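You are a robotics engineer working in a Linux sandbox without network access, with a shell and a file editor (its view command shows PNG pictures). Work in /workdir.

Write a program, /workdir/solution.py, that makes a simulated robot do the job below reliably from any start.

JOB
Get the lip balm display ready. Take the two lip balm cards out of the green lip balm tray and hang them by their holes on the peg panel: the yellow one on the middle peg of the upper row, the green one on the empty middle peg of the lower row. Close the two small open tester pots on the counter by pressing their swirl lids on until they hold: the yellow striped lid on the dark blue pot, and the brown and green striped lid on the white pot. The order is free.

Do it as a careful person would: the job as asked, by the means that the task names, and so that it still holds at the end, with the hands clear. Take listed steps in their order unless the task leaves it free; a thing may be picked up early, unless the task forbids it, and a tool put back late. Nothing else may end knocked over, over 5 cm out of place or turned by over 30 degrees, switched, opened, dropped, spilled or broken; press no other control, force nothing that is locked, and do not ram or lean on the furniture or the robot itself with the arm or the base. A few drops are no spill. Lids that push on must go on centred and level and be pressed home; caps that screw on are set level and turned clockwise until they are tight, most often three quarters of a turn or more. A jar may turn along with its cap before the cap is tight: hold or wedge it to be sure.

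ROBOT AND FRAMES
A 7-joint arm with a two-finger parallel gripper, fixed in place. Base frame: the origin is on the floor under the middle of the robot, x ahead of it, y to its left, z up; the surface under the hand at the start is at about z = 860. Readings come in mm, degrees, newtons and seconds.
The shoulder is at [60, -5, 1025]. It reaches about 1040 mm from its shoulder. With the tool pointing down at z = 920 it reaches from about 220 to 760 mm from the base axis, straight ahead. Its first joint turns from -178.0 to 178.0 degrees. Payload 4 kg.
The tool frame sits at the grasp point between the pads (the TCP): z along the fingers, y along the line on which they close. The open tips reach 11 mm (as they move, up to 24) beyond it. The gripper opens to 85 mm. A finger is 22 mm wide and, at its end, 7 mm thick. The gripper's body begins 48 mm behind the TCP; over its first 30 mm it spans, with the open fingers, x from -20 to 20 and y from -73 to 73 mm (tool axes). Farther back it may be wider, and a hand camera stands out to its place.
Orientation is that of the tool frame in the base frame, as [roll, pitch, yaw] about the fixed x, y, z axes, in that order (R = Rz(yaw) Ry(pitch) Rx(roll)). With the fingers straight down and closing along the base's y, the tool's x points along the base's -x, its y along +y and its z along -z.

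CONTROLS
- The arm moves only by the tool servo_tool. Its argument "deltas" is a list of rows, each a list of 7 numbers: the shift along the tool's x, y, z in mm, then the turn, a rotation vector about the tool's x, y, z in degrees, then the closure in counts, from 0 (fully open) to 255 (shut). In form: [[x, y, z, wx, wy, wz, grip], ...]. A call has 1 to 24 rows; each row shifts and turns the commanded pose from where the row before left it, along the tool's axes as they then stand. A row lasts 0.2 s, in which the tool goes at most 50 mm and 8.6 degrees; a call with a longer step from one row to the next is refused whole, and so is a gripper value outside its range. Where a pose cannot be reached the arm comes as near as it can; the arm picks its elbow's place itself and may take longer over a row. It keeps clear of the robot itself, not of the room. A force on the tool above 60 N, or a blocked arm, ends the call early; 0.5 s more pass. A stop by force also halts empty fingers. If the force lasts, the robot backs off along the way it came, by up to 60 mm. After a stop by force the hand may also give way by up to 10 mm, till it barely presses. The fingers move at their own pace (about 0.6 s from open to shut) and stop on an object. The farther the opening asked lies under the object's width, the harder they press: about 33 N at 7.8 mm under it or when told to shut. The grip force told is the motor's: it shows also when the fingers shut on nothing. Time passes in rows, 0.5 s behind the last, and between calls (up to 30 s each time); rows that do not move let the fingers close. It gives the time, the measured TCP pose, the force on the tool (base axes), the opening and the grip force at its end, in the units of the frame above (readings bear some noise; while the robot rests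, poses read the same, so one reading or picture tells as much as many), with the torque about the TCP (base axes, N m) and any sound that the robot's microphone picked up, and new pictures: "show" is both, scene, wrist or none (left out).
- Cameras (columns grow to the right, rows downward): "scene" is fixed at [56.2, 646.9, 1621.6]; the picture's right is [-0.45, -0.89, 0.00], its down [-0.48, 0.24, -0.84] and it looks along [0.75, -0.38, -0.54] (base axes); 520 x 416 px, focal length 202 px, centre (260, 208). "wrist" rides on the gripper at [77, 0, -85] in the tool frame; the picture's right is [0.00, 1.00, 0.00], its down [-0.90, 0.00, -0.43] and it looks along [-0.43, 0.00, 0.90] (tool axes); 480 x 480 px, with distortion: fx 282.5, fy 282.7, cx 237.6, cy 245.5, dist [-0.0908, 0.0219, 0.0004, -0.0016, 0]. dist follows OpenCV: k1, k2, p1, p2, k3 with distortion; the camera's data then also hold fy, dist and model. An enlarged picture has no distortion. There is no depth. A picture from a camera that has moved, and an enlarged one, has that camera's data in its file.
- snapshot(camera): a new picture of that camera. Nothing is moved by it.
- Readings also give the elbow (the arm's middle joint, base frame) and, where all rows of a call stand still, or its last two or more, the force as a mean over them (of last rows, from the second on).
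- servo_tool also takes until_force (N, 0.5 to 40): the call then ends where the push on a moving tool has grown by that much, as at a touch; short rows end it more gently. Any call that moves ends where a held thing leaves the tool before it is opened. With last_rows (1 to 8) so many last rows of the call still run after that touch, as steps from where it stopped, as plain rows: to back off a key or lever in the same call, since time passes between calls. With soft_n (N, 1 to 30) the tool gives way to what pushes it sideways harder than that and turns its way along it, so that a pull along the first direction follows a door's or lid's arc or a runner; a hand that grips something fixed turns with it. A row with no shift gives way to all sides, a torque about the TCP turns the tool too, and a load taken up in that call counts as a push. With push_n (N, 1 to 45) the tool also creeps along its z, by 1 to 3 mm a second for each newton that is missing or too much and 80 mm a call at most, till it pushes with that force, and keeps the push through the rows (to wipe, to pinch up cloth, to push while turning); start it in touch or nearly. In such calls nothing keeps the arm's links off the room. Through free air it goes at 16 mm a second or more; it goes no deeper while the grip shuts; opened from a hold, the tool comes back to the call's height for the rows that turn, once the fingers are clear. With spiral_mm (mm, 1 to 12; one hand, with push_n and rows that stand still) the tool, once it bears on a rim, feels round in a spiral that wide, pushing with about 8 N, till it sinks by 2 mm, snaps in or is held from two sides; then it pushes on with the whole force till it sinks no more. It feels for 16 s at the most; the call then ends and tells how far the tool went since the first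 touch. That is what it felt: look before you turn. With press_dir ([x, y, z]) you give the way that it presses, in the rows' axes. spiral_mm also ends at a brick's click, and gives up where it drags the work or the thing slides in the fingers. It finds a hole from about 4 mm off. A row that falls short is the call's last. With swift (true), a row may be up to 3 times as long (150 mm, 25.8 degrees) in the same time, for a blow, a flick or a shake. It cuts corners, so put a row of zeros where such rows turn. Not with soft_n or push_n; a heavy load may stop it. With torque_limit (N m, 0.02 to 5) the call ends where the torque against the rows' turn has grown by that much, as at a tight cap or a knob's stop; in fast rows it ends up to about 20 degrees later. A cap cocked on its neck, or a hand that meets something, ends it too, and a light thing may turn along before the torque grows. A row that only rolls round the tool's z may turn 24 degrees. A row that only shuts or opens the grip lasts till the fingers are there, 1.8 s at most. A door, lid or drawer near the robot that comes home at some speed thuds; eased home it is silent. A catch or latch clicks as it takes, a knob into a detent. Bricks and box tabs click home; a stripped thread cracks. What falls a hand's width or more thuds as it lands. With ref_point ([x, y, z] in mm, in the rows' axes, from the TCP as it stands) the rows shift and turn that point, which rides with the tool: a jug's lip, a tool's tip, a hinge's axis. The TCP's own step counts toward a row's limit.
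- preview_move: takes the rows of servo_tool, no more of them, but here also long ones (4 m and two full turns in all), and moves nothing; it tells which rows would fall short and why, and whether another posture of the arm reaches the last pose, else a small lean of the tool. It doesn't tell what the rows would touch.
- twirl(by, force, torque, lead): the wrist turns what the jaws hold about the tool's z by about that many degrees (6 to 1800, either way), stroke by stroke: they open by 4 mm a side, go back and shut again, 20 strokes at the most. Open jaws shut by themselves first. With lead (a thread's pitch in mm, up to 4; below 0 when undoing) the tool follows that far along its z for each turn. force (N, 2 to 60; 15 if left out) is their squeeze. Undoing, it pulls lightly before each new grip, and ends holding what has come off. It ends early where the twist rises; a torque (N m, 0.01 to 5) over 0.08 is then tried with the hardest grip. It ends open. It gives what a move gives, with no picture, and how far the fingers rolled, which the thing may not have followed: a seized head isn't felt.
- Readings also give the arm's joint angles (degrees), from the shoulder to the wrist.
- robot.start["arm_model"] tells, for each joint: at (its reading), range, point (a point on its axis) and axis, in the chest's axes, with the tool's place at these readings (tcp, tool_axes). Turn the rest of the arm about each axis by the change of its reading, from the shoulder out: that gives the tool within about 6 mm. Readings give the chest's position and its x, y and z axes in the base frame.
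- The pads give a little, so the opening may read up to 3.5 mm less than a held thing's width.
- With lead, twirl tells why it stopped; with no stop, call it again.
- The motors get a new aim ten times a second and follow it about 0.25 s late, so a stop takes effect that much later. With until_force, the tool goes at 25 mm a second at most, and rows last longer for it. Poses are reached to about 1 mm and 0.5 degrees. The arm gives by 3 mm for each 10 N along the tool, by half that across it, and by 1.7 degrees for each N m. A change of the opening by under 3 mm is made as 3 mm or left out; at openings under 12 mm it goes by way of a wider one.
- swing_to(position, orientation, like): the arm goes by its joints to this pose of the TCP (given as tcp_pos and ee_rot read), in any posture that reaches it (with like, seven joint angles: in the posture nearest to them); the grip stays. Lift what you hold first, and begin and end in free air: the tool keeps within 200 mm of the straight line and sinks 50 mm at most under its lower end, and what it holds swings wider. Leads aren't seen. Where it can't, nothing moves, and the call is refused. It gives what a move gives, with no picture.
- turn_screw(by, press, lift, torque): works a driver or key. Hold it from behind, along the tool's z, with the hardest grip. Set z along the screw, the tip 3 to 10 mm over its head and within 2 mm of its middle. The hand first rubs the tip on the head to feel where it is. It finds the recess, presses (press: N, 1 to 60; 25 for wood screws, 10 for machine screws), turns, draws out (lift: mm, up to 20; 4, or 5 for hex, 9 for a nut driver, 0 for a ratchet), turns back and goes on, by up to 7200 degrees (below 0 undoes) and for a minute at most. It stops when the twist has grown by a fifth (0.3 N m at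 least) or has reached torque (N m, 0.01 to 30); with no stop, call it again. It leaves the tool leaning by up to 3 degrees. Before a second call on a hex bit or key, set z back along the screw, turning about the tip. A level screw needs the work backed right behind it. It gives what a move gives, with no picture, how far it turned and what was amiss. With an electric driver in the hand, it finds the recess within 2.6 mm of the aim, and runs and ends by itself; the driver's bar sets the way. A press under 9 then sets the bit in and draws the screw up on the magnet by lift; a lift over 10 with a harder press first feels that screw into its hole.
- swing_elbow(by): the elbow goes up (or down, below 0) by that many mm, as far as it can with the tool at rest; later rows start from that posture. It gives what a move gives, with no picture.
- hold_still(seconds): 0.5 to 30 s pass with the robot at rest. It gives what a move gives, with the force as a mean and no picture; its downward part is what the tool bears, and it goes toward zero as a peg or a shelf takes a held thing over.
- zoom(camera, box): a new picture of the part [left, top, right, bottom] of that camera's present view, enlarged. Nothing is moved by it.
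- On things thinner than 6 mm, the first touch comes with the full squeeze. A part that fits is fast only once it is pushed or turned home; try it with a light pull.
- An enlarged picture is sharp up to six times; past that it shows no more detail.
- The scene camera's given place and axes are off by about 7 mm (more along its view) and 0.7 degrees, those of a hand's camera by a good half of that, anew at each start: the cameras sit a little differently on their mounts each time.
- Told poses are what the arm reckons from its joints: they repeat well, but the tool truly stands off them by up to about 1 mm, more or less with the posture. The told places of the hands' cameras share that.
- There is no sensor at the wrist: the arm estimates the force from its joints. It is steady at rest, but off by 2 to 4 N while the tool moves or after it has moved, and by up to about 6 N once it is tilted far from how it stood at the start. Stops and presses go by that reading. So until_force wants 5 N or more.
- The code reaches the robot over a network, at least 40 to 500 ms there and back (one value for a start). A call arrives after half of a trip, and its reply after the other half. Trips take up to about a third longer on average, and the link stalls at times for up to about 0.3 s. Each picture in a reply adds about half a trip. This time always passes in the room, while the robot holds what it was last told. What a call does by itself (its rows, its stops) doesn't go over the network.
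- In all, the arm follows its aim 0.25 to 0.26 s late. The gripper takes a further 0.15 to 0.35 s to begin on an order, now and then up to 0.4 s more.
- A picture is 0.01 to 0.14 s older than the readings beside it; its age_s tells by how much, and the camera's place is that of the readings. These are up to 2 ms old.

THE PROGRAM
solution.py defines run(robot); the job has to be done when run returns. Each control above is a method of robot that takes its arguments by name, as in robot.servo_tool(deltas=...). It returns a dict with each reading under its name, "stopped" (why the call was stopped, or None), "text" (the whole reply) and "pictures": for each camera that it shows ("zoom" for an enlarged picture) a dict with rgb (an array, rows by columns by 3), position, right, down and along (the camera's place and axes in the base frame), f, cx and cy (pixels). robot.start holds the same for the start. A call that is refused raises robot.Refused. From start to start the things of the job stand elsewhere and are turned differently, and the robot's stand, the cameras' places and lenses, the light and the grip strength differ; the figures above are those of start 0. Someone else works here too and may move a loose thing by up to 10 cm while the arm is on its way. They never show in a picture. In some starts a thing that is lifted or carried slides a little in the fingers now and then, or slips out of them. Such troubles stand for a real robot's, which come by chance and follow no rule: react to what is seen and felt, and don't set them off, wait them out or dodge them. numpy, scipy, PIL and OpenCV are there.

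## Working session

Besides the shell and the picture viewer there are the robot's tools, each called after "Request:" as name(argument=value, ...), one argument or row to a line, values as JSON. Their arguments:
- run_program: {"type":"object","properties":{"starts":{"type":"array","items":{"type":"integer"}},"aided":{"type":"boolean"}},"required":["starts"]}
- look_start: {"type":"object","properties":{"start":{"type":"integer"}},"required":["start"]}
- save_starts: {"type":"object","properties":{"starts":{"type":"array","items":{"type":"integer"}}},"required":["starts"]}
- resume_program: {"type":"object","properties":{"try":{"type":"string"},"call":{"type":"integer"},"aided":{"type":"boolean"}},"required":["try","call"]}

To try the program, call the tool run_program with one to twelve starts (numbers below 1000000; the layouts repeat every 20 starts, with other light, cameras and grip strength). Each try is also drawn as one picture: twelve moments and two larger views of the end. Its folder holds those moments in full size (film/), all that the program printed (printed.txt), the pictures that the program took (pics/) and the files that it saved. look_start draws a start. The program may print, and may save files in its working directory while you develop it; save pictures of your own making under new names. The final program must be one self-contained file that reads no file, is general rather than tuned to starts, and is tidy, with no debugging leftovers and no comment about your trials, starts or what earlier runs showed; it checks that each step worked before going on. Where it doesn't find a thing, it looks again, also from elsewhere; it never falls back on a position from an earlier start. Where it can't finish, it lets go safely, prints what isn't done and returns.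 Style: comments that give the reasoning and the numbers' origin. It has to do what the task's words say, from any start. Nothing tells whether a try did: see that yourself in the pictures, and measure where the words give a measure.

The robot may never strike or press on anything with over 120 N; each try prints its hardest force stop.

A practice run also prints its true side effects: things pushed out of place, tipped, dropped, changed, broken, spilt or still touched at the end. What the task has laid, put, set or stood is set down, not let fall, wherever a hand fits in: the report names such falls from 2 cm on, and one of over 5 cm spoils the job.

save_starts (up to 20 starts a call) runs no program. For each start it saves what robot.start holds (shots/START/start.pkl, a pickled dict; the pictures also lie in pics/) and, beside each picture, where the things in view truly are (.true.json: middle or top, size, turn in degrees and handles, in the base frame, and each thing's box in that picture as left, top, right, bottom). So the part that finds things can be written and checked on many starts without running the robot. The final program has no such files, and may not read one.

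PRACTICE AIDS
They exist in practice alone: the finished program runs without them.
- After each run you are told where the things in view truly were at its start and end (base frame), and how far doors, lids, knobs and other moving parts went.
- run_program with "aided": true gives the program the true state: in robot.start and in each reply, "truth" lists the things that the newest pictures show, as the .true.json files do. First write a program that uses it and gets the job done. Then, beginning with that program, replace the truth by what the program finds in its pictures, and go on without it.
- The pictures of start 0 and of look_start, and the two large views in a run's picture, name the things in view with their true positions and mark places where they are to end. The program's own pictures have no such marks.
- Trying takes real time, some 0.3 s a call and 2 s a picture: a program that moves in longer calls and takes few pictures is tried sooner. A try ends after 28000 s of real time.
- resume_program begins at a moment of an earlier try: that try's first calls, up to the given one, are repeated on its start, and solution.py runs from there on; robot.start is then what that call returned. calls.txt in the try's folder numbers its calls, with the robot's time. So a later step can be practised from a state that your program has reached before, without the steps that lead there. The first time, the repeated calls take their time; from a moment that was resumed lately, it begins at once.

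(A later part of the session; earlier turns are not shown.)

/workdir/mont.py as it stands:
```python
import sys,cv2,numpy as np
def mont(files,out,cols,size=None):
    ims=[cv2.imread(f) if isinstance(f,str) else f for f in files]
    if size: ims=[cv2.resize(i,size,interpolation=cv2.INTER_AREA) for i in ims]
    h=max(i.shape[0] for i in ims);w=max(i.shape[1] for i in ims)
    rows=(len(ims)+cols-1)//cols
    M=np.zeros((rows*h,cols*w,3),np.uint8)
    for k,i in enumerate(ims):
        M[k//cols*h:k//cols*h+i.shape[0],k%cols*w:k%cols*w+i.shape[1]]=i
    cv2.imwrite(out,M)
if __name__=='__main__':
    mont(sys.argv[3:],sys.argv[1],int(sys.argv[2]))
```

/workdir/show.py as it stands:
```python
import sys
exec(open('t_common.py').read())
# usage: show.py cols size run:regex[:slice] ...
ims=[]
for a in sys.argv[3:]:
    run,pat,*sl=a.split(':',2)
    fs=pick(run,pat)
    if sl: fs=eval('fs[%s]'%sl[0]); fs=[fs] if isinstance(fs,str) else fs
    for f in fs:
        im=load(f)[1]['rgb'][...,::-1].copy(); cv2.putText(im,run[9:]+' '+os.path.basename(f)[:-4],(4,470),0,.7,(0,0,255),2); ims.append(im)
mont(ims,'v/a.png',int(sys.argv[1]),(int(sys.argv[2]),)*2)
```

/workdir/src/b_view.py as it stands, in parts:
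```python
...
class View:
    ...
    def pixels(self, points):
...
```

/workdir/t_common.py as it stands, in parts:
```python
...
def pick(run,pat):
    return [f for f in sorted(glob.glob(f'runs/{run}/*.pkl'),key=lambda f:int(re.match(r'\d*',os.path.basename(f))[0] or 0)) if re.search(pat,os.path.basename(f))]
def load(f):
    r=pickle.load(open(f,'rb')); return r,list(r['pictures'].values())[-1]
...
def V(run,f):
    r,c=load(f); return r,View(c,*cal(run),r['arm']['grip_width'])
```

```bash
cd /workdir && cat src/g_job.py
```

```text
# ---------------------------------------------------------------- the job

class Station:
    """What is known of the counter, and the looking around that tells it."""

    def __init__(self, arm):
        self.arm = arm
        self.surveys, self.views, self.obstacles = 0, [], None

    def survey(self):
        """Three pictures that cover the counter; each survey is taken from other places."""
        arm, pictures = self.arm, []
        aside, radius = ((0, 385), (-15, 520), (15, 330))[self.surveys % 3]
        arm.let_go(0)
        if self.surveys:
            arm.travel(around_base(bearing(arm.aim.p), radius, 1220, 22))
        for angle in (-35, 10, 55):
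            arm.swing(around_base(angle + aside, radius, 1220, 22))
            pictures.append(arm.snapshot())
        if not self.surveys:
            arm.mount_error, arm.white = find_mount_error(pictures, arm.mount), find_white(pictures)
        self.views = [arm.view(picture) for picture in pictures]
        if not self.surveys:
            self.obstacles = map_obstacles(self.views)
        self.surveys += 1

    def look_down(self, place, ahead=0.0, distance=260.0):
        """A picture from above a place, with the camera that far ahead of it."""
        yaw = bearing(place)
        camera = upright(place, yaw).at([ahead, 0, distance])
        for pitch in (25, 10, 0, -10, 40):
            axes = hand_axes(yaw, pitch)
            pose = Pose(camera - axes @ self.arm.mount.p, axes)
            if joints_for(pose) is not None:
                self.arm.travel(pose)
                return self.arm.look()
        raise Failed("a place that it had to look at is out of reach")


class CardHanger:
    """Takes a card by its blister and threads it on its peg."""

    # The blister is 50 mm wide where the fingers take it, 35 mm below the card's middle.
    # Closed on it, their tips are 21.5 mm beyond the TCP and stay 2 mm over the card.
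    GRASP = Pose(np.array([-35.0, 0.0, 23.5]), hand_axes(0))
    OPEN, SHUT = 70, 131

    def __init__(self, station):
        self.station, self.arm = station, station.arm
        self.panel, self.pegs = None, {}

    def hang(self, card):
        if card not in self.pegs:
            self.pegs[card] = self.find_peg(card)
        peg = self.pegs[card]
        self.thread(card, peg, self.pick(card, self.find(card)))
        if not self.hangs(card, peg):
            raise Failed("it does not hang on its peg")

    # -- finding

    def find_panel(self):
        """Look over the top of the panel, first in the direction of the cards."""
        spots = [spot for view in self.station.views for spot in GREEN_CARD.front.search(view, COUNTER + 4)]
        ahead = bearing(max(spots, key=lambda spot: spot[0])[1].p) - 15 if spots else 0.0
        for aside in (0, -25, 25, -50):
            self.arm.swing(around_base(ahead + aside, 500, 1600, 76))
            panel, score = find_panel(self.arm.look())
            if score > 0.6:
                self.arm.travel(panel * Pose(np.array([-240.0, 0, 220]), hand_axes(0, 72)))
                panel, score = find_panel(self.arm.look())
                if score > 0.85:
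                    return panel
        raise Failed("the peg panel was not found")

    def find_peg(self, card):
        """The panel's frame at the tip of the card's peg.

        The tip is seen from where the slot will be, so that the errors of arm and camera
        are the same for both and cancel.
        """
        self.panel = self.panel or self.find_panel()
        guess = self.panel.shifted(-card.drop * UP)
        for sides in ((-35, 0, 35), (45, 15, -25)):
            views = []
            for side in sides:
                pose = guess * TIP * upright([0, side, 10]) * upright(-SLOT) * self.GRASP
                self.arm.move(pose) if views else self.arm.travel(pose)
                views.append(self.arm.zoom(guess.p, 60))
            tip, support = find_tip(views, guess)
            print(" peg", tip.p, support)
            if support > 0.3:
                return Pose(tip.p, guess.R)
        self.panel = None
        raise Failed("its peg was not found")

    def measure(self, card, views, pose, spread):
        """A card's pose near a guess, or None if it is not there."""
        pose, score = card.front.match(views, pose, spread)
        pose, support = fit_outline(views, CARD_EDGES, pose, [3, 3, 5, 6, 6, 3], (4, 2, 1))
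        print(" card", pose.p, pose.R[:, 0], pose.R[:, 2], round(score, 2), round(support, 2))
        return pose if support > 0.6 else None

    def find(self, card):
        for again in range(3):
            if again:
                self.station.survey()
            spots = [spot for view in self.station.views for spot in card.front.search(view, COUNTER + 4)]
            for score, rough in sorted(spots, key=lambda spot: -spot[0])[:2]:
                if score > 0.55:
                    view = self.station.look_down(rough.p)
                    for score, pose in card.front.search(view, COUNTER + 4)[:1]:
                        pose = self.measure(card, [view], pose, [4, 4, 6, 8, 8, 5])
                        if pose and score > 0.5:
                            return pose
        raise Failed("it was not found")

    # -- handling

    def pick(self, card, pose):
        """Take the card; returns its pose in the tool's frame."""
        arm = self.arm
        arm.let_go(self.OPEN)
        # Someone may move the card meanwhile, so it is looked at again on the way down.
        arm.travel(pose * upright([0, 0, 55]) * self.GRASP)
        for height in (4, 0):
            pose = self.measure(card, [arm.look()], pose, [2, 2, 2, 2, 2, 2])
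            if not pose or not arm.move(pose * upright([0, 0, height]) * self.GRASP, pace=15, touch=8):
                raise Failed("it was not where it had been seen")
        arm.grip(self.SHUT)
        arm.holding = True
        self.tighten()
        held = arm.pose.inverse() * pose
        arm.move(arm.aim.shifted(75 * UP), pace=25)
        return held

    def tighten(self):
        """Keep a firm hold. 9 counts add up to 12 N, and the blister cracks at about 24 N."""
        self.arm.check_hold()
        while self.arm.reply["gripper_force"] < 9 and self.arm.closure < 160:
            self.arm.grip(self.arm.closure + 9)

    def thread(self, card, peg, held):
        arm = self.arm

        def slot_at(ahead, down, pitch=90 - BEND):
            return peg * Pose(np.array([ahead, 0, -down]), turn("y", -pitch)) * upright(-SLOT) * held.inverse()

        def on_tip(depth):
            return slot_at(depth * np.cos(np.radians(BEND)), depth * np.sin(np.radians(BEND)))

        def slot_seen():
            """The slot's place in the tip's frame. The card may have slid in the fingers."""
            nonlocal held
            self.tighten()
            pose = self.measure(card, [arm.look()], arm.pose * held, [3, 3, 2, 4, 4, 4])
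            if not pose:
                raise Failed("it was not seen in the fingers")
            held = arm.pose.inverse() * pose
            print(" slot", (peg * TIP).inverse().at(pose.at(SLOT)), held.p)
            return (peg * TIP).inverse().at(pose.at(SLOT))

        arm.move(on_tip(-50), on_tip(-14))
        for _ in range(4):
            slot_seen()
            # What the arm lacks of its aim now, it will still lack 2 cm farther on.
            lag = arm.aim.p - arm.pose.p
            arm.move(on_tip(-7).shifted(lag), on_tip(7).shifted(lag), pace=7)
            # A tip that misses the slot holds the card back. The slot leaves the rod
            # 2 mm above and below, and 11 mm to each side.
            above, aside, before = slot_seen()
            if before < -3.5 and abs(above) < 3 and abs(aside) < 11:
                break
            arm.move(on_tip(-14), pace=10)
        else:
            del self.pegs[card]
            raise Failed("its hole did not go over the peg")
        arm.move(on_tip(13).shifted(lag), slot_at(40, 7.4, 65).shifted(lag), pace=7)
        arm.let_go(60)

    def hangs(self, card, peg):
        """Draw back and see whether the rod runs through the card's slot."""
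        self.arm.move(self.arm.aim.shifted(peg.R @ [-70, 0, -20]), pace=25)
        hanging = peg * Pose(np.array([40, 0, -9.5]), turn("y", -90)) * upright(-SLOT)
        for _ in range(3):
            pose = self.measure(card, [self.arm.look()], hanging, [3, 5, 12, 6, 12, 5])
            if pose:
                ahead, aside, up = peg.inverse().at(pose.at(SLOT))
                print(" hangs", ahead, aside, up)
                if 5 < ahead < 90 and abs(aside) < 14 and abs(up + 9.5) < 7:
                    return True
            self.arm.move(self.arm.aim.shifted(peg.R @ [-15, 0, -15]))
        return False


class PotCloser:
    """Takes a lid by its rim and presses it on its pot."""

    OPEN = 100
    # Heights of the lid's rim over the counter: carried, on the pot's neck, and home.
    CARRIED, ON_NECK, HOME = 18.0, 13.0, 9.4

    def __init__(self, station):
        self.station, self.arm = station, station.arm
        self.places = {}

    def close(self, lid, pot):
        self.arm.let_go(self.OPEN)
        self.locate(pot)
        self.locate(lid)
        at_lid, at_pot = self.choose_grasps(lid, pot)
        held = self.pick(lid, at_lid)
        start = self.arm.aim
        self.carry(at_pot.shifted(self.CARRIED * UP), lid, pot)
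        try:
            self.enter(pot, held)
        except Failed:
            self.carry(start, lid, pot)
            self.set_down()
            raise
        self.press(held)
        if not self.holds(pot, held):
            self.press_from_above(pot, held)
            if not self.holds(pot, held):
                self.set_down()
                raise Failed("the lid does not hold")
        self.set_down()
        del self.places[lid]

    # -- finding

    def spots(self, kind, views):
        found = [spot for view in views for spot in spot_round_things(view)[kind]]
        return [place for score, place in sorted(found, key=lambda spot: -spot[0]) if score > 0.03]

    def locate(self, kind):
        """Look closely at the likeliest places, and survey anew if it is at none of them."""
        for again in range(3):
            if again:
                self.station.survey()
            places = [self.places.pop(kind)] if kind in self.places else []
            places += self.spots(kind, self.station.views)[:4]
            while places:
                centre = places[0]
                places = [place for place in places if length(place - centre) > 40]
                for place in self.spots(kind, [self.station.look_down(centre, 40, 240)])[:2]:
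                    view = self.arm.zoom(place, 70)
                    place, support = fit_round(view, LID_EDGES if kind.is_lid else POT_EDGES, place, 12)
                    print(" round", kind.name, place, round(support, 2), getattr(identify_round(view, place), "name", None))
                    if support > 0.6 and identify_round(view, place) is kind:
                        self.places[kind] = place
                        return
        raise Failed(f"the {kind.name} was not found")

    def room(self, points, *but):
        """How near points come to the tray, the counter's edge, or other lids and pots."""
        gaps = [self.station.obstacles.query(points[:, :2])[0].min()]
        gaps += [np.linalg.norm((points - place)[:, :2], axis=1).min() - 16
                 for kind, place in self.places.items() if kind not in but]
        return min(gaps)

    def choose_grasps(self, lid, pot):
        """Tool poses at both, turned to where the fingers have room.

        Near the base the hand has to lean back. It leans alike at both, so the lid stays level.
        """
        fingers = grid([-11, 11], [-42, -28, 28, 42], [0])
        for lean in (0, 6, 12, 18):
            grasps = []
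            for kind in (lid, pot):
                place, options = self.places[kind], []
                for aside in range(-90, 91, 15):
                    yaw = bearing(place) + aside
                    axes = hand_axes(yaw, -lean)
                    # Closed on a lid the finger tips are 23.5 mm beyond the TCP.
                    pose = Pose(place + 2.7 * UP - axes @ [0, 0, 23.5], axes)
                    if all(joints_for(pose.shifted(up * UP)) is not None for up in (0, 100)):
                        room = self.room(upright(place, yaw).at(fingers), kind)
                        options.append((min(room, 15) - abs(aside) / 60, pose))
                grasps += [max(options, key=lambda option: option[0])[1]] if options else []
            if len(grasps) == 2:
                return grasps
        raise Failed("the lid or the pot is out of reach")

    # -- handling

    def pick(self, lid, grasp):
        """Take the lid; returns its pose in the tool's frame."""
        arm, place = self.arm, self.places[lid]
        arm.let_go(self.OPEN)
        arm.travel(grasp.shifted(45 * UP))
        # Someone may move the lid meanwhile, so it is looked at before each step.
        for step in ("down", "shut"):
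            seen, support = fit_round(arm.zoom(place + 10 * UP, 50), LID_EDGES, place, 4)
            print(" lid", seen, round(support, 2))
            if support < 0.55 or step == "down" and not arm.move(grasp.shifted(seen - place), pace=10, touch=8):
                raise Failed("the lid was not where it had been seen")
        arm.grip(255)
        arm.holding = True
        arm.check_hold()
        seen, support = fit_round(arm.zoom(seen + 10 * UP, 50), LID_EDGES, seen, 5)
        print(" gripped", seen, round(support, 2))
        held = arm.pose.inverse() * upright(seen, heading(arm.pose.R[:, 0]))
        arm.move(arm.aim.shifted(self.CARRIED * UP), pace=10)
        return held

    def carry(self, goal, lid, pot):
        """Keep low, where a lid that slips is unharmed, unless something is in the way."""
        start = self.arm.aim
        sideways = np.cross(UP, goal.p - start.p) / length(goal.p - start.p)
        half = start.changed(start.step_to(goal) / 2)
        for aside in (0, 40, -40, 80, -80):
            via = half.shifted(aside * sideways)
            way = np.r_[np.linspace(start.p, via.p, 30), np.linspace(via.p, goal.p, 30)]
            way = way[np.minimum(*(np.linalg.norm(way - end.p, axis=1) for end in (start, goal))) > 15]
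            if joints_for(via) is not None and (not len(way) or self.room(way, lid, pot) > 32):
                self.arm.move(via, goal, pace=30)
                return
        self.arm.travel(goal, goal.p[2] + 50)

    def rim_height(self, held):
        return self.arm.pose.at(held.p)[2] - COUNTER

    def enter(self, pot, held):
        """Set the lid into the pot's neck, which takes it only within 1 mm of the middle.

        A light tap tells by its height whether the lid is in or stands on the neck.
        """
        arm = self.arm
        for nudge in [np.zeros(3), *arc(np.zeros(3), 1.1, spacing=60)[:, 0], *arc(np.zeros(3), 2.0, spacing=45)[:, 0]]:
            expected = arm.pose.at(held.p)
            view = arm.zoom(expected, 50)
            rim, rim_support = fit_round(view, LID_EDGES, expected, 4)
            place, support = fit_round(view, POT_WALL, self.places[pot], 6)
            print(" enter", rim - expected, round(rim_support, 2), place, round(support, 2))
            if support < 0.55:
                raise Failed("the pot was not where it had been seen")
            if rim_support < 0.5 or length(rim - expected) > 1.0:
                raise Failed("the lid slid in the fingers")
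            self.places[pot] = place
            goal = arm.pose.p + place + nudge + (self.ON_NECK + 2) * UP - rim
            # The joints stick by up to 1 mm, so the measured pose is brought there in steps.
            for _ in range(4):
                if length((goal - arm.pose.p)[:2]) < 0.3:
                    break
                arm.move(arm.aim.shifted(goal - arm.pose.p), pace=5)
            arm.move(arm.aim.shifted((self.HOME - 4 - self.rim_height(held)) * UP), pace=1.5, touch=5)
            print(" tap", self.rim_height(held), arm.pose.p - goal)
            if self.rim_height(held) < self.ON_NECK - 1.2:
                return
            arm.move(arm.aim.shifted((self.CARRIED - self.rim_height(held)) * UP), pace=5)
        raise Failed("the lid did not go into the pot's neck")

    def push(self, sunk):
        """Push down in steps of about 7 N till it snaps, gives way, or bears 48 N."""
        arm, rest = self.arm, self.arm.aim
        for _ in range(10):
            arm.move(arm.aim.shifted(-3.5 * UP), pace=2)
            if arm.heard or arm.reply["ft_force"][2] > 46 or arm.pose.p[2] < rest.p[2] - sunk:
                break
        arm.move(rest, pace=10)

    def press(self, held):
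        self.push(5.0)

    def press_from_above(self, pot, held):
        """Where the lid slides in the grip, the shut finger tips press on its top instead."""
        arm = self.arm
        grasp = arm.aim.shifted((self.HOME - self.rim_height(held)) * UP)
        arm.let_go(self.OPEN)
        # The lid is 27 mm high.
        arm.move(grasp.shifted(34 * UP), pace=15)
        arm.grip(255)
        arm.move(grasp.shifted(18 * UP), pace=3, touch=5)
        self.push(5.0)
        arm.move(grasp.shifted(34 * UP), pace=15)
        arm.grip(self.OPEN)
        arm.move(grasp, pace=10, touch=8)
        arm.grip(255)
        arm.holding = True

    def holds(self, pot, held):
        """A light pull: a lid that holds takes its pot along."""
        arm, before = self.arm, self.arm.pose
        place = np.r_[before.at(held.p)[:2], COUNTER]
        arm.move(arm.aim.shifted(12 * UP), pace=6)
        view = arm.zoom(place + 15 * UP, 50)
        left, lifted = (fit_round(view, POT_WALL, at, 1.5)[1] for at in (place, place + arm.pose.p - before.p))
        print(" holds", left, lifted)
        arm.move(arm.aim.shifted(-12 * UP), pace=6)
        return lifted > max(left, 0.4)

    def set_down(self):
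        self.arm.move(self.arm.aim.shifted(-(self.CARRIED + 5) * UP), pace=4, touch=5)
        self.arm.let_go(self.OPEN)
        self.arm.move(self.arm.aim.shifted(60 * UP), pace=20)


def run(robot):
    arm = Arm(robot)
    station = Station(arm)
    station.survey()
    hanger, closer = CardHanger(station), PotCloser(station)
    steps = [("hang the yellow card", hanger.hang, (YELLOW_CARD,)),
             ("hang the green card", hanger.hang, (GREEN_CARD,)),
             ("close the dark blue pot", closer.close, (YELLOW_LID, BLUE_POT)),
             ("close the white pot", closer.close, (GREEN_LID, WHITE_POT))]
    for name, step, things in steps:
        for attempt in range(4):
            try:
                step(*things)
                print("done:", name)
                break
            except Dropped:
                print("dropped:", name)
                arm.let_go(0)
                station.survey()
            except Failed as failure:
                print("failed:", name, failure)
                arm.let_go(arm.closure)
    arm.travel(around_base(0, 400, 1200, 22))
```

```bash
cd /workdir && cat x2.py && for s in 20 22 25 31; do echo == $s; grep -E "^ ?(TAP|VIS)" runs/023_start$s/log.txt | head -70; done
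```

```text
def run(robot):
    arm=Arm(robot); st=Station(arm); st.survey(); c=PotCloser(st)
    for lid,pot,n1,n2 in ((GREEN_LID,WHITE_POT,'mint swirl lid','mint lip balm tester'),(YELLOW_LID,BLUE_POT,'lemon swirl lid','lemon lip balm tester')):
        arm.let_go(100)
        for k,n in ((lid,n1),(pot,n2)): c.places[k]=np.r_[SPY.T[n]['centre'][:2],860.]; c.locate(k)
        a,b=c.choose_grasps(lid,pot); held=c.pick(lid,a); c.carry(b.shifted(18*UP),lid,pot)
        base=arm.aim; R=upright([0,0,0],heading(base.R[:,0])).R
        for i,d in enumerate(grid(span(1.5,.6),span(1.5,.6),[0])):
            arm.move(base.shifted(R@d+3*UP),base.shifted(R@d-3*UP),pace=6); p1=arm.pose
            if i%7==0:
                e=p1.at(held.p); v=arm.zoom(e,50); rim,s1=fit_round(v,LID_EDGES,e,2); pl,s2=fit_round(v,POT_WALL,c.places[pot],2); c.places[pot]=pl
                off=rim-e; print('VIS',pot.name,np.round(off@R,2).tolist(),np.round(pl,2).tolist(),round(s1,2),round(s2,2))
            arm.move(base.shifted(R@d-12*UP),pace=1.5,touch=5); p2=arm.pose
            print('TAP',pot.name[0],*np.round(np.r_[d[:2],((p1.p-base.p)@R)[:2],((p1.at(held.p)+off-pl)@R)[:2],((p2.at(held.p)+off-pl)@R)[:2],c.rim_height(held)],2))
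            arm.move(arm.aim.shifted(6*UP),pace=6)
        c.carry(a.shifted(18*UP),lid,pot); c.set_down()
== 20
VIS white pot [-0.36, -0.44, 0.0] [265.44, 87.76, 860.0] 1.0 0.86
TAP w -1.2 -1.2 -1.26 -1.55 -0.88 -0.92 -0.56 -0.95 13.2
TAP w -1.2 -0.6 -1.23 -0.47 -0.85 0.16 -1.2 0.09 10.5
TAP w -1.2 0.0 -1.31 0.11 -0.97 0.74 -1.08 0.37 10.6
TAP w -1.2 0.6 -1.48 0.72 -1.09 1.35 -0.59 1.25 13.1
TAP w -1.2 1.2 -1.46 1.26 -1.08 1.89 -0.5 1.97 13.2
TAP w -0.6 -1.2 -0.96 -1.35 -0.57 -0.72 -0.4 -0.58 13.1
TAP w -0.6 -0.6 -0.84 -0.32 -0.5 0.31 -0.19 0.42 10.4
VIS white pot [-0.03, -0.44, 0.0] [265.38, 88.24, 860.0] 1.0 0.93
TAP w -0.6 0.0 -0.48 -0.25 0.09 -0.08 -0.21 -0.28 10.5
TAP w -0.6 0.6 -1.07 0.66 -0.54 0.82 0.12 0.99 13.1
TAP w -0.6 1.2 -0.35 0.56 0.23 0.73 0.31 0.91 13.0
TAP w 0.0 -1.2 -0.42 -1.37 0.15 -1.2 0.73 -1.12 13.1
TAP w 0.0 -0.6 -0.34 -1.18 0.23 -1.02 0.62 -0.64 13.0
TAP w 0.0 0.0 -0.5 -0.03 0.08 0.14 0.08 0.14 10.7
TAP w 0.0 0.6 -0.53 0.64 0.04 0.81 0.36 0.78 13.2
VIS white pot [-0.02, -0.5, 0.0] [265.19, 88.19, 860.0] 1.0 0.92
TAP w 0.0 1.2 -0.14 0.8 0.59 0.88 0.69 0.75 13.0
TAP w 0.6 -1.2 -0.0 -1.66 0.73 -1.57 1.52 -1.35 13.2
TAP w 0.6 -0.6 0.47 -0.56 1.2 -0.47 1.79 -0.49 13.2
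TAP w 0.6 0.0 0.04 -0.04 0.82 0.04 1.25 0.29 13.0
TAP w 0.6 0.6 0.25 0.19 0.98 0.28 1.62 0.13 13.1
TAP w 0.6 1.2 0.22 0.86 0.99 0.95 1.74 1.17 12.9
TAP w 1.2 -1.2 0.47 -1.32 1.2 -1.23 2.04 -0.92 13.1
VIS white pot [-0.0, 0.14, 0.0] [264.94, 88.24, 860.0] 1.0 0.9
TAP w 1.2 -0.6 1.1 -1.37 2.06 -0.79 2.88 -0.26 13.1
TAP w 1.2 0.0 0.72 -0.23 1.68 0.35 2.53 0.44 13.1
TAP w 1.2 0.6 0.31 0.82 1.27 1.41 2.17 1.36 12.9
TAP w 1.2 1.2 0.49 0.74 1.45 1.33 2.15 1.59 13.1
VIS dark blue pot [0.48, -0.04, 0.0] [348.53, 311.89, 860.0] 0.97 0.89
TAP d -1.2 -1.2 -1.48 -1.93 -0.2 -1.33 -0.06 -1.2 13.1
TAP d -1.2 -0.6 -1.94 -1.13 -0.71 -0.54 -0.16 -0.39 13.3
TAP d -1.2 0.0 -1.5 -0.86 -0.28 -0.27 0.29 0.35 13.4
TAP d -1.2 0.6 -1.47 -0.01 -0.2 0.58 -0.39 0.44 10.7
TAP d -1.2 1.2 -1.73 0.42 -0.51 1.01 -0.3 0.93 10.6
TAP d -0.6 -1.2 -0.89 -1.52 0.33 -0.93 0.45 -0.86 13.3
TAP d -0.6 -0.6 -0.96 -1.45 0.26 -0.86 0.38 -0.79 13.5
VIS dark blue pot [0.5, -0.23, 0.0] [347.32, 312.56, 860.0] 1.0 0.89
TAP d -0.6 0.0 -0.62 -0.05 0.96 -1.0 1.07 -0.93 13.2
TAP d -0.6 0.6 -0.84 -0.11 0.74 -1.06 0.93 -0.92 13.3
TAP d -0.6 1.2 -0.5 1.15 1.12 0.2 0.41 0.09 10.8
TAP d 0.0 -1.2 -0.96 -1.45 0.66 -2.4 1.79 -2.44 13.6
TAP d 0.0 -0.6 -0.01 -0.57 1.62 -1.52 1.81 -2.02 13.6
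TAP d 0.0 0.0 -0.84 -0.11 0.74 -1.06 1.14 -1.14 13.7
TAP d 0.0 0.6 -0.2 -0.21 1.37 -1.15 1.35 -1.08 13.6
VIS dark blue pot [0.42, -0.01, 0.0] [347.14, 312.93, 860.0] 1.0 0.87
TAP d 0.0 1.2 -0.58 0.94 0.77 -0.16 0.89 -0.1 10.8
TAP d 0.6 -1.2 0.94 -1.6 2.34 -2.7 1.85 -2.47 13.7
TAP d 0.6 -0.6 0.45 -1.51 1.85 -2.61 1.85 -2.61 13.7
TAP d 0.6 0.0 -0.33 0.22 1.07 -0.88 2.25 -1.28 13.6
TAP d 0.6 0.6 -0.27 -0.13 1.12 -1.24 1.49 -1.04 13.7
TAP d 0.6 1.2 0.33 0.83 1.73 -0.27 1.81 -0.06 13.7
TAP d 1.2 -1.2 0.51 -1.72 1.86 -2.83 2.34 -2.7 13.8
VIS dark blue pot [0.84, -0.12, 0.0] [347.35, 313.84, 860.0] 0.88 0.76
TAP d 1.2 -0.6 1.05 -0.82 2.05 -2.5 2.4 -2.59 13.7
TAP d 1.2 0.0 0.99 -0.33 2.0 -2.01 2.28 -2.02 13.8
TAP d 1.2 0.6 0.59 0.11 1.59 -1.57 1.81 -1.5 13.8
TAP d 1.2 1.2 1.2 1.22 2.2 -0.46 2.28 -0.39 13.8
== 22
VIS white pot [0.18, -0.19, 0.0] [403.3, -174.33, 860.0] 0.85 0.91
TAP w -1.2 -1.2 -1.07 -1.35 -0.68 -1.31 -0.36 -1.49 12.8
TAP w -1.2 -0.6 -0.53 -0.63 -0.15 -0.59 -0.55 -0.24 10.4
TAP w -1.2 0.0 -0.99 0.49 -0.6 0.52 -0.33 0.21 13.1
TAP w -1.2 0.6 -1.3 1.11 -0.92 1.15 -0.29 0.57 13.2
TAP w -1.2 1.2 -1.44 1.16 -1.05 1.19 -0.55 1.28 13.1
TAP w -0.6 -1.2 -1.11 -1.48 -0.67 -1.45 0.31 -1.58 10.4
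TAP w -0.6 -0.6 -0.31 -0.63 0.13 -0.59 0.35 -0.95 10.7
VIS white pot [0.36, -0.15, 0.0] [402.76, -174.61, 860.0] 0.82 0.93
TAP w -0.6 0.0 -0.45 0.09 0.53 0.66 0.71 0.34 13.3
TAP w -0.6 0.6 -0.68 0.76 0.34 1.33 0.75 1.15 13.2
TAP w -0.6 1.2 -0.41 1.34 0.56 1.86 0.88 1.82 13.1
TAP w 0.0 -1.2 -0.08 -1.97 0.89 -1.45 1.25 -0.95 13.2
TAP w 0.0 -0.6 0.0 -0.58 0.98 -0.06 1.33 0.26 13.2
TAP w 0.0 0.0 0.18 -0.49 1.2 0.03 1.38 0.17 13.3
TAP w 0.0 0.6 0.22 0.09 1.24 0.61 1.24 0.84 13.2
VIS white pot [0.36, 0.11, 0.0] [402.96, -175.14, 860.0] 0.82 0.87
TAP w 0.0 1.2 0.39 1.08 0.95 2.24 1.18 2.11 13.4
TAP w 0.6 -1.2 0.41 -1.38 0.96 -0.22 1.46 -0.21 13.2
TAP w 0.6 -0.6 0.68 -1.25 1.23 -0.08 1.55 -0.17 13.3
TAP w 0.6 0.0 0.81 -0.84 1.41 0.32 1.45 1.35 13.4
TAP w 0.6 0.6 0.76 0.36 1.31 1.53 1.63 1.22 13.4
TAP w 0.6 1.2 0.66 1.21 1.26 2.38 1.71 2.29 13.5
TAP w 1.2 -1.2 1.66 -1.64 2.22 -0.48 2.31 -0.3 13.2
VIS white pot [0.51, 0.13, 0.0] [403.29, -174.87, 860.0] 0.74 0.86
TAP w 1.2 -0.6 1.48 -0.84 2.05 0.01 1.87 0.09 13.2
TAP w 1.2 0.0 1.52 -0.48 2.09 0.32 1.87 0.32 13.1
TAP w 1.2 0.6 1.6 0.68 2.17 1.48 2.04 1.08 13.3
TAP w 1.2 1.2 1.42 1.04 1.99 1.84 2.3 1.93 13.4
VIS dark blue pot [-0.2, -0.09, 0.0] [342.42, -37.35, 860.0] 0.88 0.82
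TAP d -1.2 -1.2 -1.53 -1.02 -0.48 -1.12 0.1 -0.94 13.0
TAP d -1.2 -0.6 -1.69 -0.53 -0.65 -0.64 0.15 -0.54 10.5
TAP d -1.2 0.0 -1.76 -0.04 -0.71 -0.14 -0.01 0.24 10.7
TAP d -1.2 0.6 -1.32 1.23 -0.27 1.12 -0.04 0.85 13.3
TAP d -1.2 1.2 -1.57 1.6 -0.52 1.49 -0.23 1.53 13.2
TAP d -0.6 -1.2 -0.76 -0.71 0.28 -0.82 0.63 -1.59 10.7
TAP d -0.6 -0.6 -0.83 -0.22 0.22 -0.32 0.52 -0.28 13.4
VIS dark blue pot [0.01, 0.32, 0.0] [341.78, -37.81, 860.0] 0.79 0.91
TAP d -0.6 0.0 -0.85 -0.02 0.99 0.82 1.16 1.05 13.5
TAP d -0.6 0.6 -0.96 0.77 0.88 1.62 1.18 1.65 13.5
TAP d -0.6 1.2 -1.62 1.19 0.22 2.03 1.52 1.69 13.6
TAP d 0.0 -1.2 -0.42 -0.97 1.41 -0.13 2.07 -0.15 11.1
TAP d 0.0 -0.6 -0.03 -0.11 1.8 0.73 1.95 0.74 13.5
TAP d 0.0 0.0 -0.02 -0.21 1.82 0.63 2.37 1.4 10.8
TAP d 0.0 0.6 -0.24 0.67 1.6 1.51 1.9 1.55 13.7
VIS dark blue pot [0.32, -0.3, 0.0] [343.27, -37.48, 860.0] 0.85 0.82
TAP d 0.0 1.2 -0.28 1.77 0.43 1.48 1.07 1.16 13.8
TAP d 0.6 -1.2 0.3 -1.08 1.01 -1.37 1.29 -1.23 13.4
TAP d 0.6 -0.6 0.71 -0.42 1.42 -0.71 1.51 -0.59 13.4
TAP d 0.6 0.0 0.21 0.32 0.92 0.03 1.64 -0.07 13.3
TAP d 0.6 0.6 0.33 0.94 1.04 0.66 1.34 0.7 13.7
TAP d 0.6 1.2 -0.03 1.4 0.68 1.11 1.31 0.89 13.6
TAP d 1.2 -1.2 1.21 -1.16 1.92 -1.45 2.08 -1.12 13.3
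VIS dark blue pot [0.49, 0.02, 0.0] [343.22, -37.47, 860.0] 0.84 0.82
TAP d 1.2 -0.6 1.14 -0.56 2.06 -0.54 2.24 -0.42 13.3
TAP d 1.2 0.0 1.14 0.14 2.07 0.17 2.25 0.29 13.4
TAP d 1.2 0.6 0.83 1.01 1.75 1.03 2.38 1.21 13.7
TAP d 1.2 1.2 1.22 1.06 2.15 1.08 2.26 1.0 13.6
== 25
VIS white pot [-0.15, 0.24, 0.0] [191.34, 230.62, 860.0] 0.76 0.93
TAP w -1.2 -1.2 -1.49 -0.95 -0.93 -0.93 -0.83 -0.83 13.0
TAP w -1.2 -0.6 -1.39 -1.05 -0.83 -1.03 -0.73 -0.53 12.7
TAP w -1.2 0.0 -1.09 0.15 -0.53 0.17 -0.93 0.27 10.4
TAP w -1.2 0.6 -1.49 0.45 -0.93 0.47 -0.93 0.27 10.3
TAP w -1.2 1.2 -1.09 0.95 -0.53 0.97 -0.63 0.77 10.3
TAP w -0.6 -1.2 -0.79 -1.55 -0.24 -1.53 -0.13 -1.03 12.9
TAP w -0.6 -0.6 -1.09 -0.65 -0.53 -0.63 -0.33 -0.23 13.1
VIS white pot [0.26, 0.16, 0.0] [190.92, 231.23, 860.0] 0.67 0.9
TAP w -0.6 0.0 -0.59 -0.15 0.79 -0.81 0.89 -0.71 12.8
TAP w -0.6 0.6 -1.09 0.35 0.29 -0.31 0.39 -0.41 10.5
TAP w -0.6 1.2 -0.39 0.95 0.99 0.29 1.09 0.09 13.1
TAP w 0.0 -1.2 -0.39 -1.25 0.99 -1.91 1.09 -1.51 12.9
TAP w 0.0 -0.6 -0.59 -1.05 0.79 -1.71 0.99 -1.31 13.1
TAP w 0.0 0.0 -0.29 -0.35 1.09 -1.01 1.39 -0.91 13.1
TAP w 0.0 0.6 -0.19 0.45 1.19 -0.21 1.29 -0.01 12.8
VIS white pot [0.18, 0.27, 0.0] [190.85, 231.48, 860.0] 0.53 0.97
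TAP w 0.0 1.2 -0.19 0.75 1.19 -0.06 1.19 0.04 10.5
TAP w 0.6 -1.2 -0.09 -1.25 1.28 -2.06 1.58 -1.87 13.0
TAP w 0.6 -0.6 0.31 -0.96 1.68 -1.76 2.08 -1.07 13.2
TAP w 0.6 0.0 0.61 -0.46 1.98 -1.27 1.88 -1.17 13.1
TAP w 0.6 0.6 0.51 0.24 1.88 -0.57 1.98 -0.17 13.1
TAP w 0.6 1.2 0.31 1.04 1.69 0.23 1.69 0.43 13.0
TAP w 1.2 -1.2 0.91 -1.66 2.28 -2.47 2.68 -1.67 13.2
VIS white pot [0.1, 0.49, 0.0] [191.83, 232.12, 860.0] 0.64 0.85
TAP w 1.2 -0.6 1.01 -1.36 1.32 -2.57 1.32 -2.17 13.3
TAP w 1.2 0.0 1.11 -0.46 1.42 -1.68 1.62 -1.18 13.3
TAP w 1.2 0.6 1.01 0.24 1.32 -0.97 1.33 -0.57 13.2
TAP w 1.2 1.2 1.51 1.14 1.83 -0.08 1.83 0.22 13.2
VIS dark blue pot [-0.23, 0.09, 0.0] [326.92, 278.59, 860.0] 0.85 0.74
TAP d -1.2 -1.2 -1.68 -1.11 0.05 -1.93 0.55 -1.73 13.2
TAP d -1.2 -0.6 -1.37 0.02 0.36 -0.8 0.63 -1.37 13.0
TAP d -1.2 0.0 -1.22 0.58 0.51 -0.24 -0.5 -1.21 10.5
TAP d -1.2 0.6 -1.92 0.73 -0.19 -0.08 0.37 -0.1 13.2
TAP d -1.2 1.2 -1.15 0.65 0.58 -0.17 0.65 -0.1 13.3
TAP d -0.6 -1.2 -1.11 -0.98 0.62 -1.8 0.91 -1.66 13.3
TAP d -0.6 -0.6 -0.75 -0.92 0.98 -1.74 0.9 -1.8 13.2
VIS dark blue pot [-0.32, -0.1, 0.0] [327.57, 277.56, 860.0] 0.79 0.82
TAP d -0.6 0.0 -0.66 0.0 1.27 0.17 1.35 0.38 10.8
TAP d -0.6 0.6 -0.73 0.36 1.21 0.53 0.8 0.32 10.7
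TAP d -0.6 1.2 -0.65 0.85 1.29 1.02 1.38 1.02 13.3
TAP d 0.0 -1.2 0.37 -1.5 2.3 -1.34 2.09 -1.12 13.1
TAP d 0.0 -0.6 -0.18 -0.79 1.75 -0.62 1.97 -0.27 13.2
TAP d 0.0 0.0 0.11 -0.37 2.0 -0.2 2.11 -0.13 13.3
TAP d 0.0 0.6 -0.09 0.56 1.85 0.73 1.74 0.94 13.3
VIS dark blue pot [-0.34, -0.32, 0.0] [327.58, 278.13, 860.0] 0.73 0.83
TAP d 0.0 1.2 -0.27 1.76 1.21 1.32 1.51 1.11 13.4
TAP d 0.6 -1.2 0.45 -1.01 1.88 -1.45 2.14 -1.38 13.4
TAP d 0.6 -0.6 0.31 -0.87 1.79 -1.3 2.15 -1.1 13.4
TAP d 0.6 0.0 0.55 0.33 1.98 -0.11 2.12 -0.11 13.2
TAP d 0.6 0.6 0.05 0.27 1.53 -0.17 1.75 0.04 10.7
TAP d 0.6 1.2 0.57 1.75 2.01 1.31 2.33 1.02 13.3
TAP d 1.2 -1.2 0.94 -1.37 2.42 -1.81 2.71 -1.39 13.5
VIS dark blue pot [-0.42, -0.07, 0.0] [328.07, 279.29, 860.0] 0.79 0.69
TAP d 1.2 -0.6 1.37 -0.96 1.55 -1.59 1.67 -1.52 13.4
TAP d 1.2 0.0 1.39 0.17 1.58 -0.46 1.51 -0.24 13.1
TAP d 1.2 0.6 1.39 0.31 1.58 -0.32 1.44 -0.17 13.1
TAP d 1.2 1.2 0.99 1.45 1.22 0.82 1.6 0.67 13.1
== 31
VIS white pot [0.39, -0.1, 0.0] [398.53, 113.8, 860.0] 0.77 0.84
TAP w -1.2 -1.2 -1.82 -1.32 -0.69 -1.28 0.26 -0.97 12.7
TAP w -1.2 -0.6 -1.47 0.04 -0.34 0.08 0.26 -0.02 10.4
TAP w -1.2 0.0 -0.99 -0.12 0.13 -0.08 0.38 0.04 10.6
TAP w -1.2 0.6 -1.15 0.67 -0.03 0.71 0.35 0.9 13.1
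TAP w -1.2 1.2 -1.18 1.84 -0.1 1.88 0.45 1.82 13.1
TAP w -0.6 -1.2 -0.74 -0.63 0.33 -0.59 0.89 -0.65 10.5
TAP w -0.6 -0.6 -0.96 -0.66 0.11 -0.62 0.26 -0.65 10.6
VIS white pot [0.16, -0.07, 0.0] [398.88, 113.05, 860.0] 0.83 0.75
TAP w -0.6 0.0 -0.52 0.35 0.28 1.25 0.69 1.21 13.1
TAP w -0.6 0.6 -0.8 0.76 -0.0 1.66 0.37 1.53 13.0
TAP w -0.6 1.2 -0.55 1.52 0.25 2.42 0.47 2.45 13.2
TAP w 0.0 -1.2 -0.33 -0.98 0.42 -0.08 1.1 -0.4 10.5
TAP w 0.0 -0.6 0.21 -0.63 1.01 0.26 0.91 0.61 13.1
TAP w 0.0 0.0 -0.42 0.95 0.38 1.85 0.79 1.18 10.6
TAP w 0.0 0.6 -0.01 1.24 0.79 2.13 0.79 2.13 13.1
VIS white pot [0.1, -0.39, 0.0] [399.35, 114.22, 860.0] 0.8 0.87
TAP w 0.0 1.2 -0.2 2.25 -0.28 1.87 0.19 1.71 13.1
TAP w 0.6 -1.2 0.65 -0.88 0.57 -1.27 0.85 -1.04 13.1
TAP w 0.6 -0.6 0.68 -0.47 0.6 -0.85 0.82 -0.82 10.6
TAP w 0.6 0.0 0.53 0.64 0.44 0.25 0.88 -0.0 13.1
TAP w 0.6 0.6 0.65 0.7 0.57 0.32 1.2 0.31 13.2
TAP w 0.6 1.2 0.59 1.77 0.51 1.39 1.01 1.33 13.4
TAP w 1.2 -1.2 1.06 -0.92 0.98 -1.3 1.1 -1.23 10.8
VIS white pot [0.16, -0.35, 0.0] [400.63, 113.46, 860.0] 0.8 0.78
TAP w 1.2 -0.6 1.35 -0.06 0.35 0.72 0.38 0.5 10.7
TAP w 1.2 0.0 1.44 0.54 0.45 1.32 0.64 1.26 13.3
TAP w 1.2 0.6 1.41 0.76 0.42 1.54 0.67 1.35 13.4
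TAP w 1.2 1.2 0.94 1.55 -0.06 2.34 0.64 2.21 13.5
VIS dark blue pot [-0.41, -0.04, 0.0] [383.01, 397.56, 860.0] 0.88 0.88
TAP d -1.2 -1.2 -1.55 -0.92 -0.86 -0.8 0.36 -0.72 12.9
TAP d -1.2 -0.6 -1.19 -0.88 -0.5 -0.77 0.24 -0.5 12.8
TAP d -1.2 0.0 -1.08 0.88 -0.24 1.05 0.01 0.73 12.9
TAP d -1.2 0.6 -1.43 0.99 -0.59 1.15 -0.07 1.31 13.0
TAP d -1.2 1.2 -1.27 1.11 -0.43 1.28 -0.21 1.33 12.9
TAP d -0.6 -1.2 -0.71 -1.01 0.13 -0.84 0.49 -0.81 13.1
TAP d -0.6 -0.6 -0.43 -1.03 0.41 -0.87 0.58 -0.6 12.9
VIS dark blue pot [-0.51, 0.04, 0.0] [383.81, 399.4, 860.0] 0.85 0.93
TAP d -0.6 0.0 -0.08 0.28 -1.27 -0.01 -1.05 0.04 13.0
TAP d -0.6 0.6 -0.56 0.4 -1.75 0.12 -1.17 0.21 12.91
TAP d -0.6 1.2 -1.41 1.13 -2.7 0.94 -1.18 0.68 12.9
TAP d 0.0 -1.2 -0.05 -0.86 -1.15 -1.1 -1.06 -1.11 12.9
TAP d 0.0 -0.6 0.23 -0.89 -0.91 -1.13 -0.72 -0.63 12.9
TAP d 0.0 0.0 0.53 0.64 -0.57 0.36 -0.56 -0.23 13.0
TAP d 0.0 0.6 -0.43 1.03 -1.52 0.74 -0.97 0.59 13.0
VIS dark blue pot [-0.3, -0.32, 0.0] [384.66, 400.96, 860.0] 0.8 0.92
TAP d 0.0 1.2 0.55 1.57 -2.08 0.64 -2.39 0.39 13.1
TAP d 0.6 -1.2 0.61 -1.35 -2.08 -2.28 -1.84 -2.14 13.2
TAP d 0.6 -0.6 0.86 -0.24 -1.82 -1.17 -1.5 -1.6 13.0
TAP d 0.6 0.0 0.89 0.68 -1.75 -0.29 -1.56 -0.48 13.0
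TAP d 0.6 0.6 0.74 1.33 -1.89 0.36 -1.63 0.24 13.0
TAP d 0.6 1.2 0.42 0.94 -2.22 0.02 -2.06 -0.12 13.1
TAP d 1.2 -1.2 1.38 -0.72 -1.25 -1.65 -1.0 -1.54 13.1
VIS dark blue pot [-0.41, 0.3, 0.0] [385.2, 401.92, 860.0] 0.78 0.86
TAP d 1.2 -0.6 0.69 -0.51 -3.18 -1.0 -2.75 -0.91 13.0
TAP d 1.2 0.0 1.5 -0.24 -2.37 -0.78 -2.19 -0.32 13.1
TAP d 1.2 0.6 1.02 1.3 -2.8 0.81 -2.24 0.53 13.1
TAP d 1.2 1.2 0.68 1.41 -3.2 0.92 -2.02 0.75 13.0
```

```bash
cd /workdir && ls runs/020_start32 | head -100 | tr '\n' ' '; ls runs/020_start24 | tr '\n' ' '; python3 - <<'E'
exec(open('t_common.py').read())
ims=[]
for run,pat in (('020_start32','^0?68'),('020_start32','^0?70'),('020_start24','^0?61'),('020_start24','^0?63')):
    for f in pick(run,pat):
        r,v=V(run,f)
        for t in r['truth']:
            if 'swirl' in t['name']:
                print(f,t)
                c=np.array(t['centre']); u,w=v.pixels(c).astype(int)
                if 40<u<440 and 40<w<440:
                    im=load(f)[1]['rgb'][w-40:w+40,u-40:u+40,::-1]; ims.append(cv2.resize(im,(320,320),interpolation=cv2.INTER_CUBIC))
mont(ims,'v/a.png',4,(320,320))
E
```

```text
01_survey.pkl 02_survey.pkl 03_survey.pkl 04_panel0.pkl 05_panel1.pkl 06_fingers.pkl 07_tipup.pkl 08_tipup.pkl 09_tiplo.pkl 10_tiplo.pkl 11_cardlook.pkl 12_cardhover.pkl 13_cardpre.pkl 14_cardgrip.pkl 15_cardlift.pkl 16_cardhub.pkl 17_lost.pkl 18_cardlook.pkl 19_cardhover.pkl 20_cardpre.pkl 21_cardgrip.pkl 22_cardlift.pkl 23_cardhub.pkl 24_cardfront.pkl 25_tipheld.pkl 26_cardnear.pkl 27_cardon.pkl 28_cardhung.pkl 29_cardlook.pkl 30_cardhover.pkl 31_cardpre.pkl 32_cardgrip.pkl 33_cardlift.pkl 34_cardhub.pkl 35_cardfront.pkl 36_tipheld.pkl 37_cardnear.pkl 38_cardon.pkl 39_cardhung.pkl 40_look_lemonlipbalmtester.pkl 41_lookz_lemonlipbalmtester.pkl 42_look_lemonswirllid.pkl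 43_lookz_lemonswirllid.pkl 44_lidhover.pkl 45_lidpre.pkl 46_x.pkl 47_lidgrip.pkl 48_lidlift.pkl 49_pothover.pkl 50_potnear.pkl 51_potpressed.pkl 52_potpull.pkl 53_done.pkl 54_look_mintlipbalmtester.pkl 55_lookz_mintlipbalmtester.pkl 56_look_mintswirllid.pkl 57_lookz_mintswirllid.pkl 58_lidhover.pkl 59_lidpre.pkl 60_x.pkl 61_lidgrip.pkl 62_lidlift.pkl 63_pothover.pkl 64_lost.pkl 65_look_mintlipbalmtester.pkl 66_lookz_mintlipbalmtester.pkl 67_look_mintswirllid.pkl 68_lookz_mintswirllid.pkl 69_lidhover.pkl 70_lidpre.pkl 71_x.pkl 72_lidgrip.pkl 73_lidlift.pkl 74_pothover.pkl 75_potnear.pkl 76_potpressed.pkl 77_potpull.pkl 78_done.pkl calls.txt film film.png log.txt pics printed.txt solution.py 01_survey.pkl 02_survey.pkl 03_survey.pkl 04_panel0.pkl 05_panel1.pkl 06_fingers.pkl 07_tipup.pkl 08_tipup.pkl 09_tiplo.pkl 10_tiplo.pkl 11_cardlook.pkl 12_cardhover.pkl 13_cardpre.pkl 14_cardgrip.pkl 15_cardlift.pkl 16_cardhub.pkl 17_cardfront.pkl 18_tipheld.pkl 19_cardnear.pkl 20_cardon.pkl 21_cardhung.pkl 22_cardlook.pkl 23_cardhover.pkl 24_cardpre.pkl 25_cardgrip.pkl 26_cardlift.pkl 27_cardhub.pkl 28_cardfront.pkl 29_tipheld.pkl 30_cardnear.pkl 31_cardon.pkl 32_cardhung.pkl 33_look_lemonlipbalmtester.pkl 34_lookz_lemonlipbalmtester.pkl 35_look_lemonswirllid.pkl 36_lookz_lemonswirllid.pkl 37_lidhover.pkl 38_lidpre.pkl 39_x.pkl 40_lidgrip.pkl 41_lidlift.pkl 42_pothover.pkl 43_potnear.pkl 44_potpressed.pkl 45_potpull.pkl 46_done.pkl 47_look_mintlipbalmtester.pkl 48_lookz_mintlipbalmtester.pkl 49_look_mintswirllid.pkl 50_lookz_mintswirllid.pkl 51_lidhover.pkl 52_lidpre.pkl 53_x.pkl 54_lidgrip.pkl 55_lidlift.pkl 56_pothover.pkl 57_lost.pkl 58_look_mintlipbalmtester.pkl 59_lookz_mintlipbalmtester.pkl 60_look_mintswirllid.pkl 61_lookz_mintswirllid.pkl 62_lidhover.pkl 63_lidpre.pkl 64_x.pkl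 65_lidgrip.pkl 66_lidlift.pkl 67_pothover.pkl 68_lost.pkl calls.txt film film.png log.txt pics printed.txt solution.py runs/020_start32/68_lookz_mintswirllid.pkl {'name': 'mint swirl lid', 'centre': [160.0, -180.0, 871.0], 'size': [32.0, 32.0, 27.0], 'yaw': 146.0, 'tilt': 130, 'foot_top_z': [847.0, 895.0]}
runs/020_start32/68_lookz_mintswirllid.pkl {'name': 'lemon swirl lid', 'centre': [320.0, -3.0, 883.0], 'size': [32.0, 32.0, 27.0], 'yaw': -91.0, 'tilt': 0, 'foot_top_z': [869.0, 896.0]}
runs/020_start32/70_lidpre.pkl {'name': 'mint swirl lid', 'centre': [160.0, -180.0, 871.0], 'size': [32.0, 32.0, 27.0], 'yaw': 146.0, 'tilt': 130, 'foot_top_z': [847.0, 895.0]}
runs/020_start32/70_lidpre.pkl {'name': 'lemon swirl lid', 'centre': [320.0, -3.0, 883.0], 'size': [32.0, 32.0, 27.0], 'yaw': -91.0, 'tilt': 0, 'foot_top_z': [869.0, 896.0]}
runs/020_start24/61_lookz_mintswirllid.pkl {'name': 'mint swirl lid', 'centre': [357.0, 66.0, 871.0], 'size': [32.0, 32.0, 27.0], 'yaw': -132.0, 'tilt': 130, 'foot_top_z': [847.0, 895.0]}
runs/020_start24/61_lookz_mintswirllid.pkl {'name': 'lemon swirl lid', 'centre': [400.0, 211.0, 883.0], 'size': [32.0, 32.0, 27.0], 'yaw': -90.0, 'tilt': 0, 'foot_top_z': [869.0, 896.0]}
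runs/020_start24/63_lidpre.pkl {'name': 'mint swirl lid', 'centre': [357.0, 66.0, 871.0], 'size': [32.0, 32.0, 27.0], 'yaw': -132.0, 'tilt': 130, 'foot_top_z': [847.0, 895.0]}
runs/020_start24/63_lidpre.pkl {'name': 'lemon swirl lid', 'centre': [400.0, 211.0, 883.0], 'size': [32.0, 32.0, 27.0], 'yaw': -90.0, 'tilt': 0, 'foot_top_z': [869.0, 896.0]}
```

View /workdir/v/a.png

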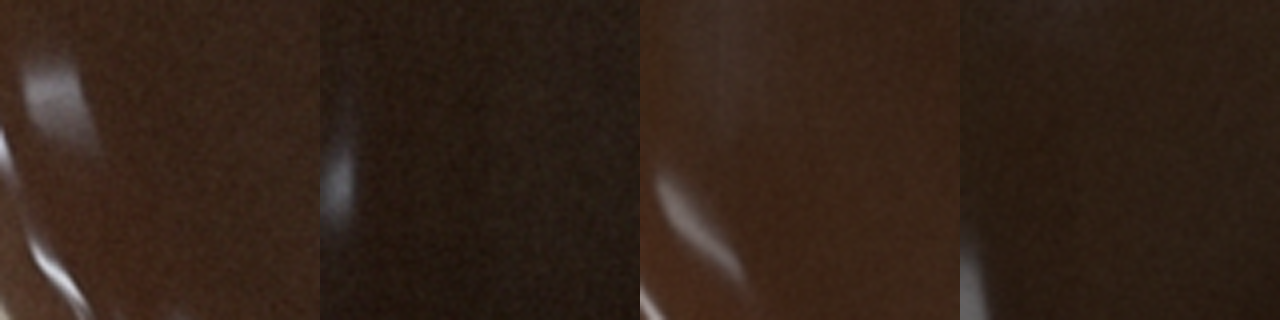

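```bash
cd /workdir && python3 show.py 4 360 020_start32:^68 020_start32:^70 020_start24:^61 020_start24:^63
```

```text
(no output)
```

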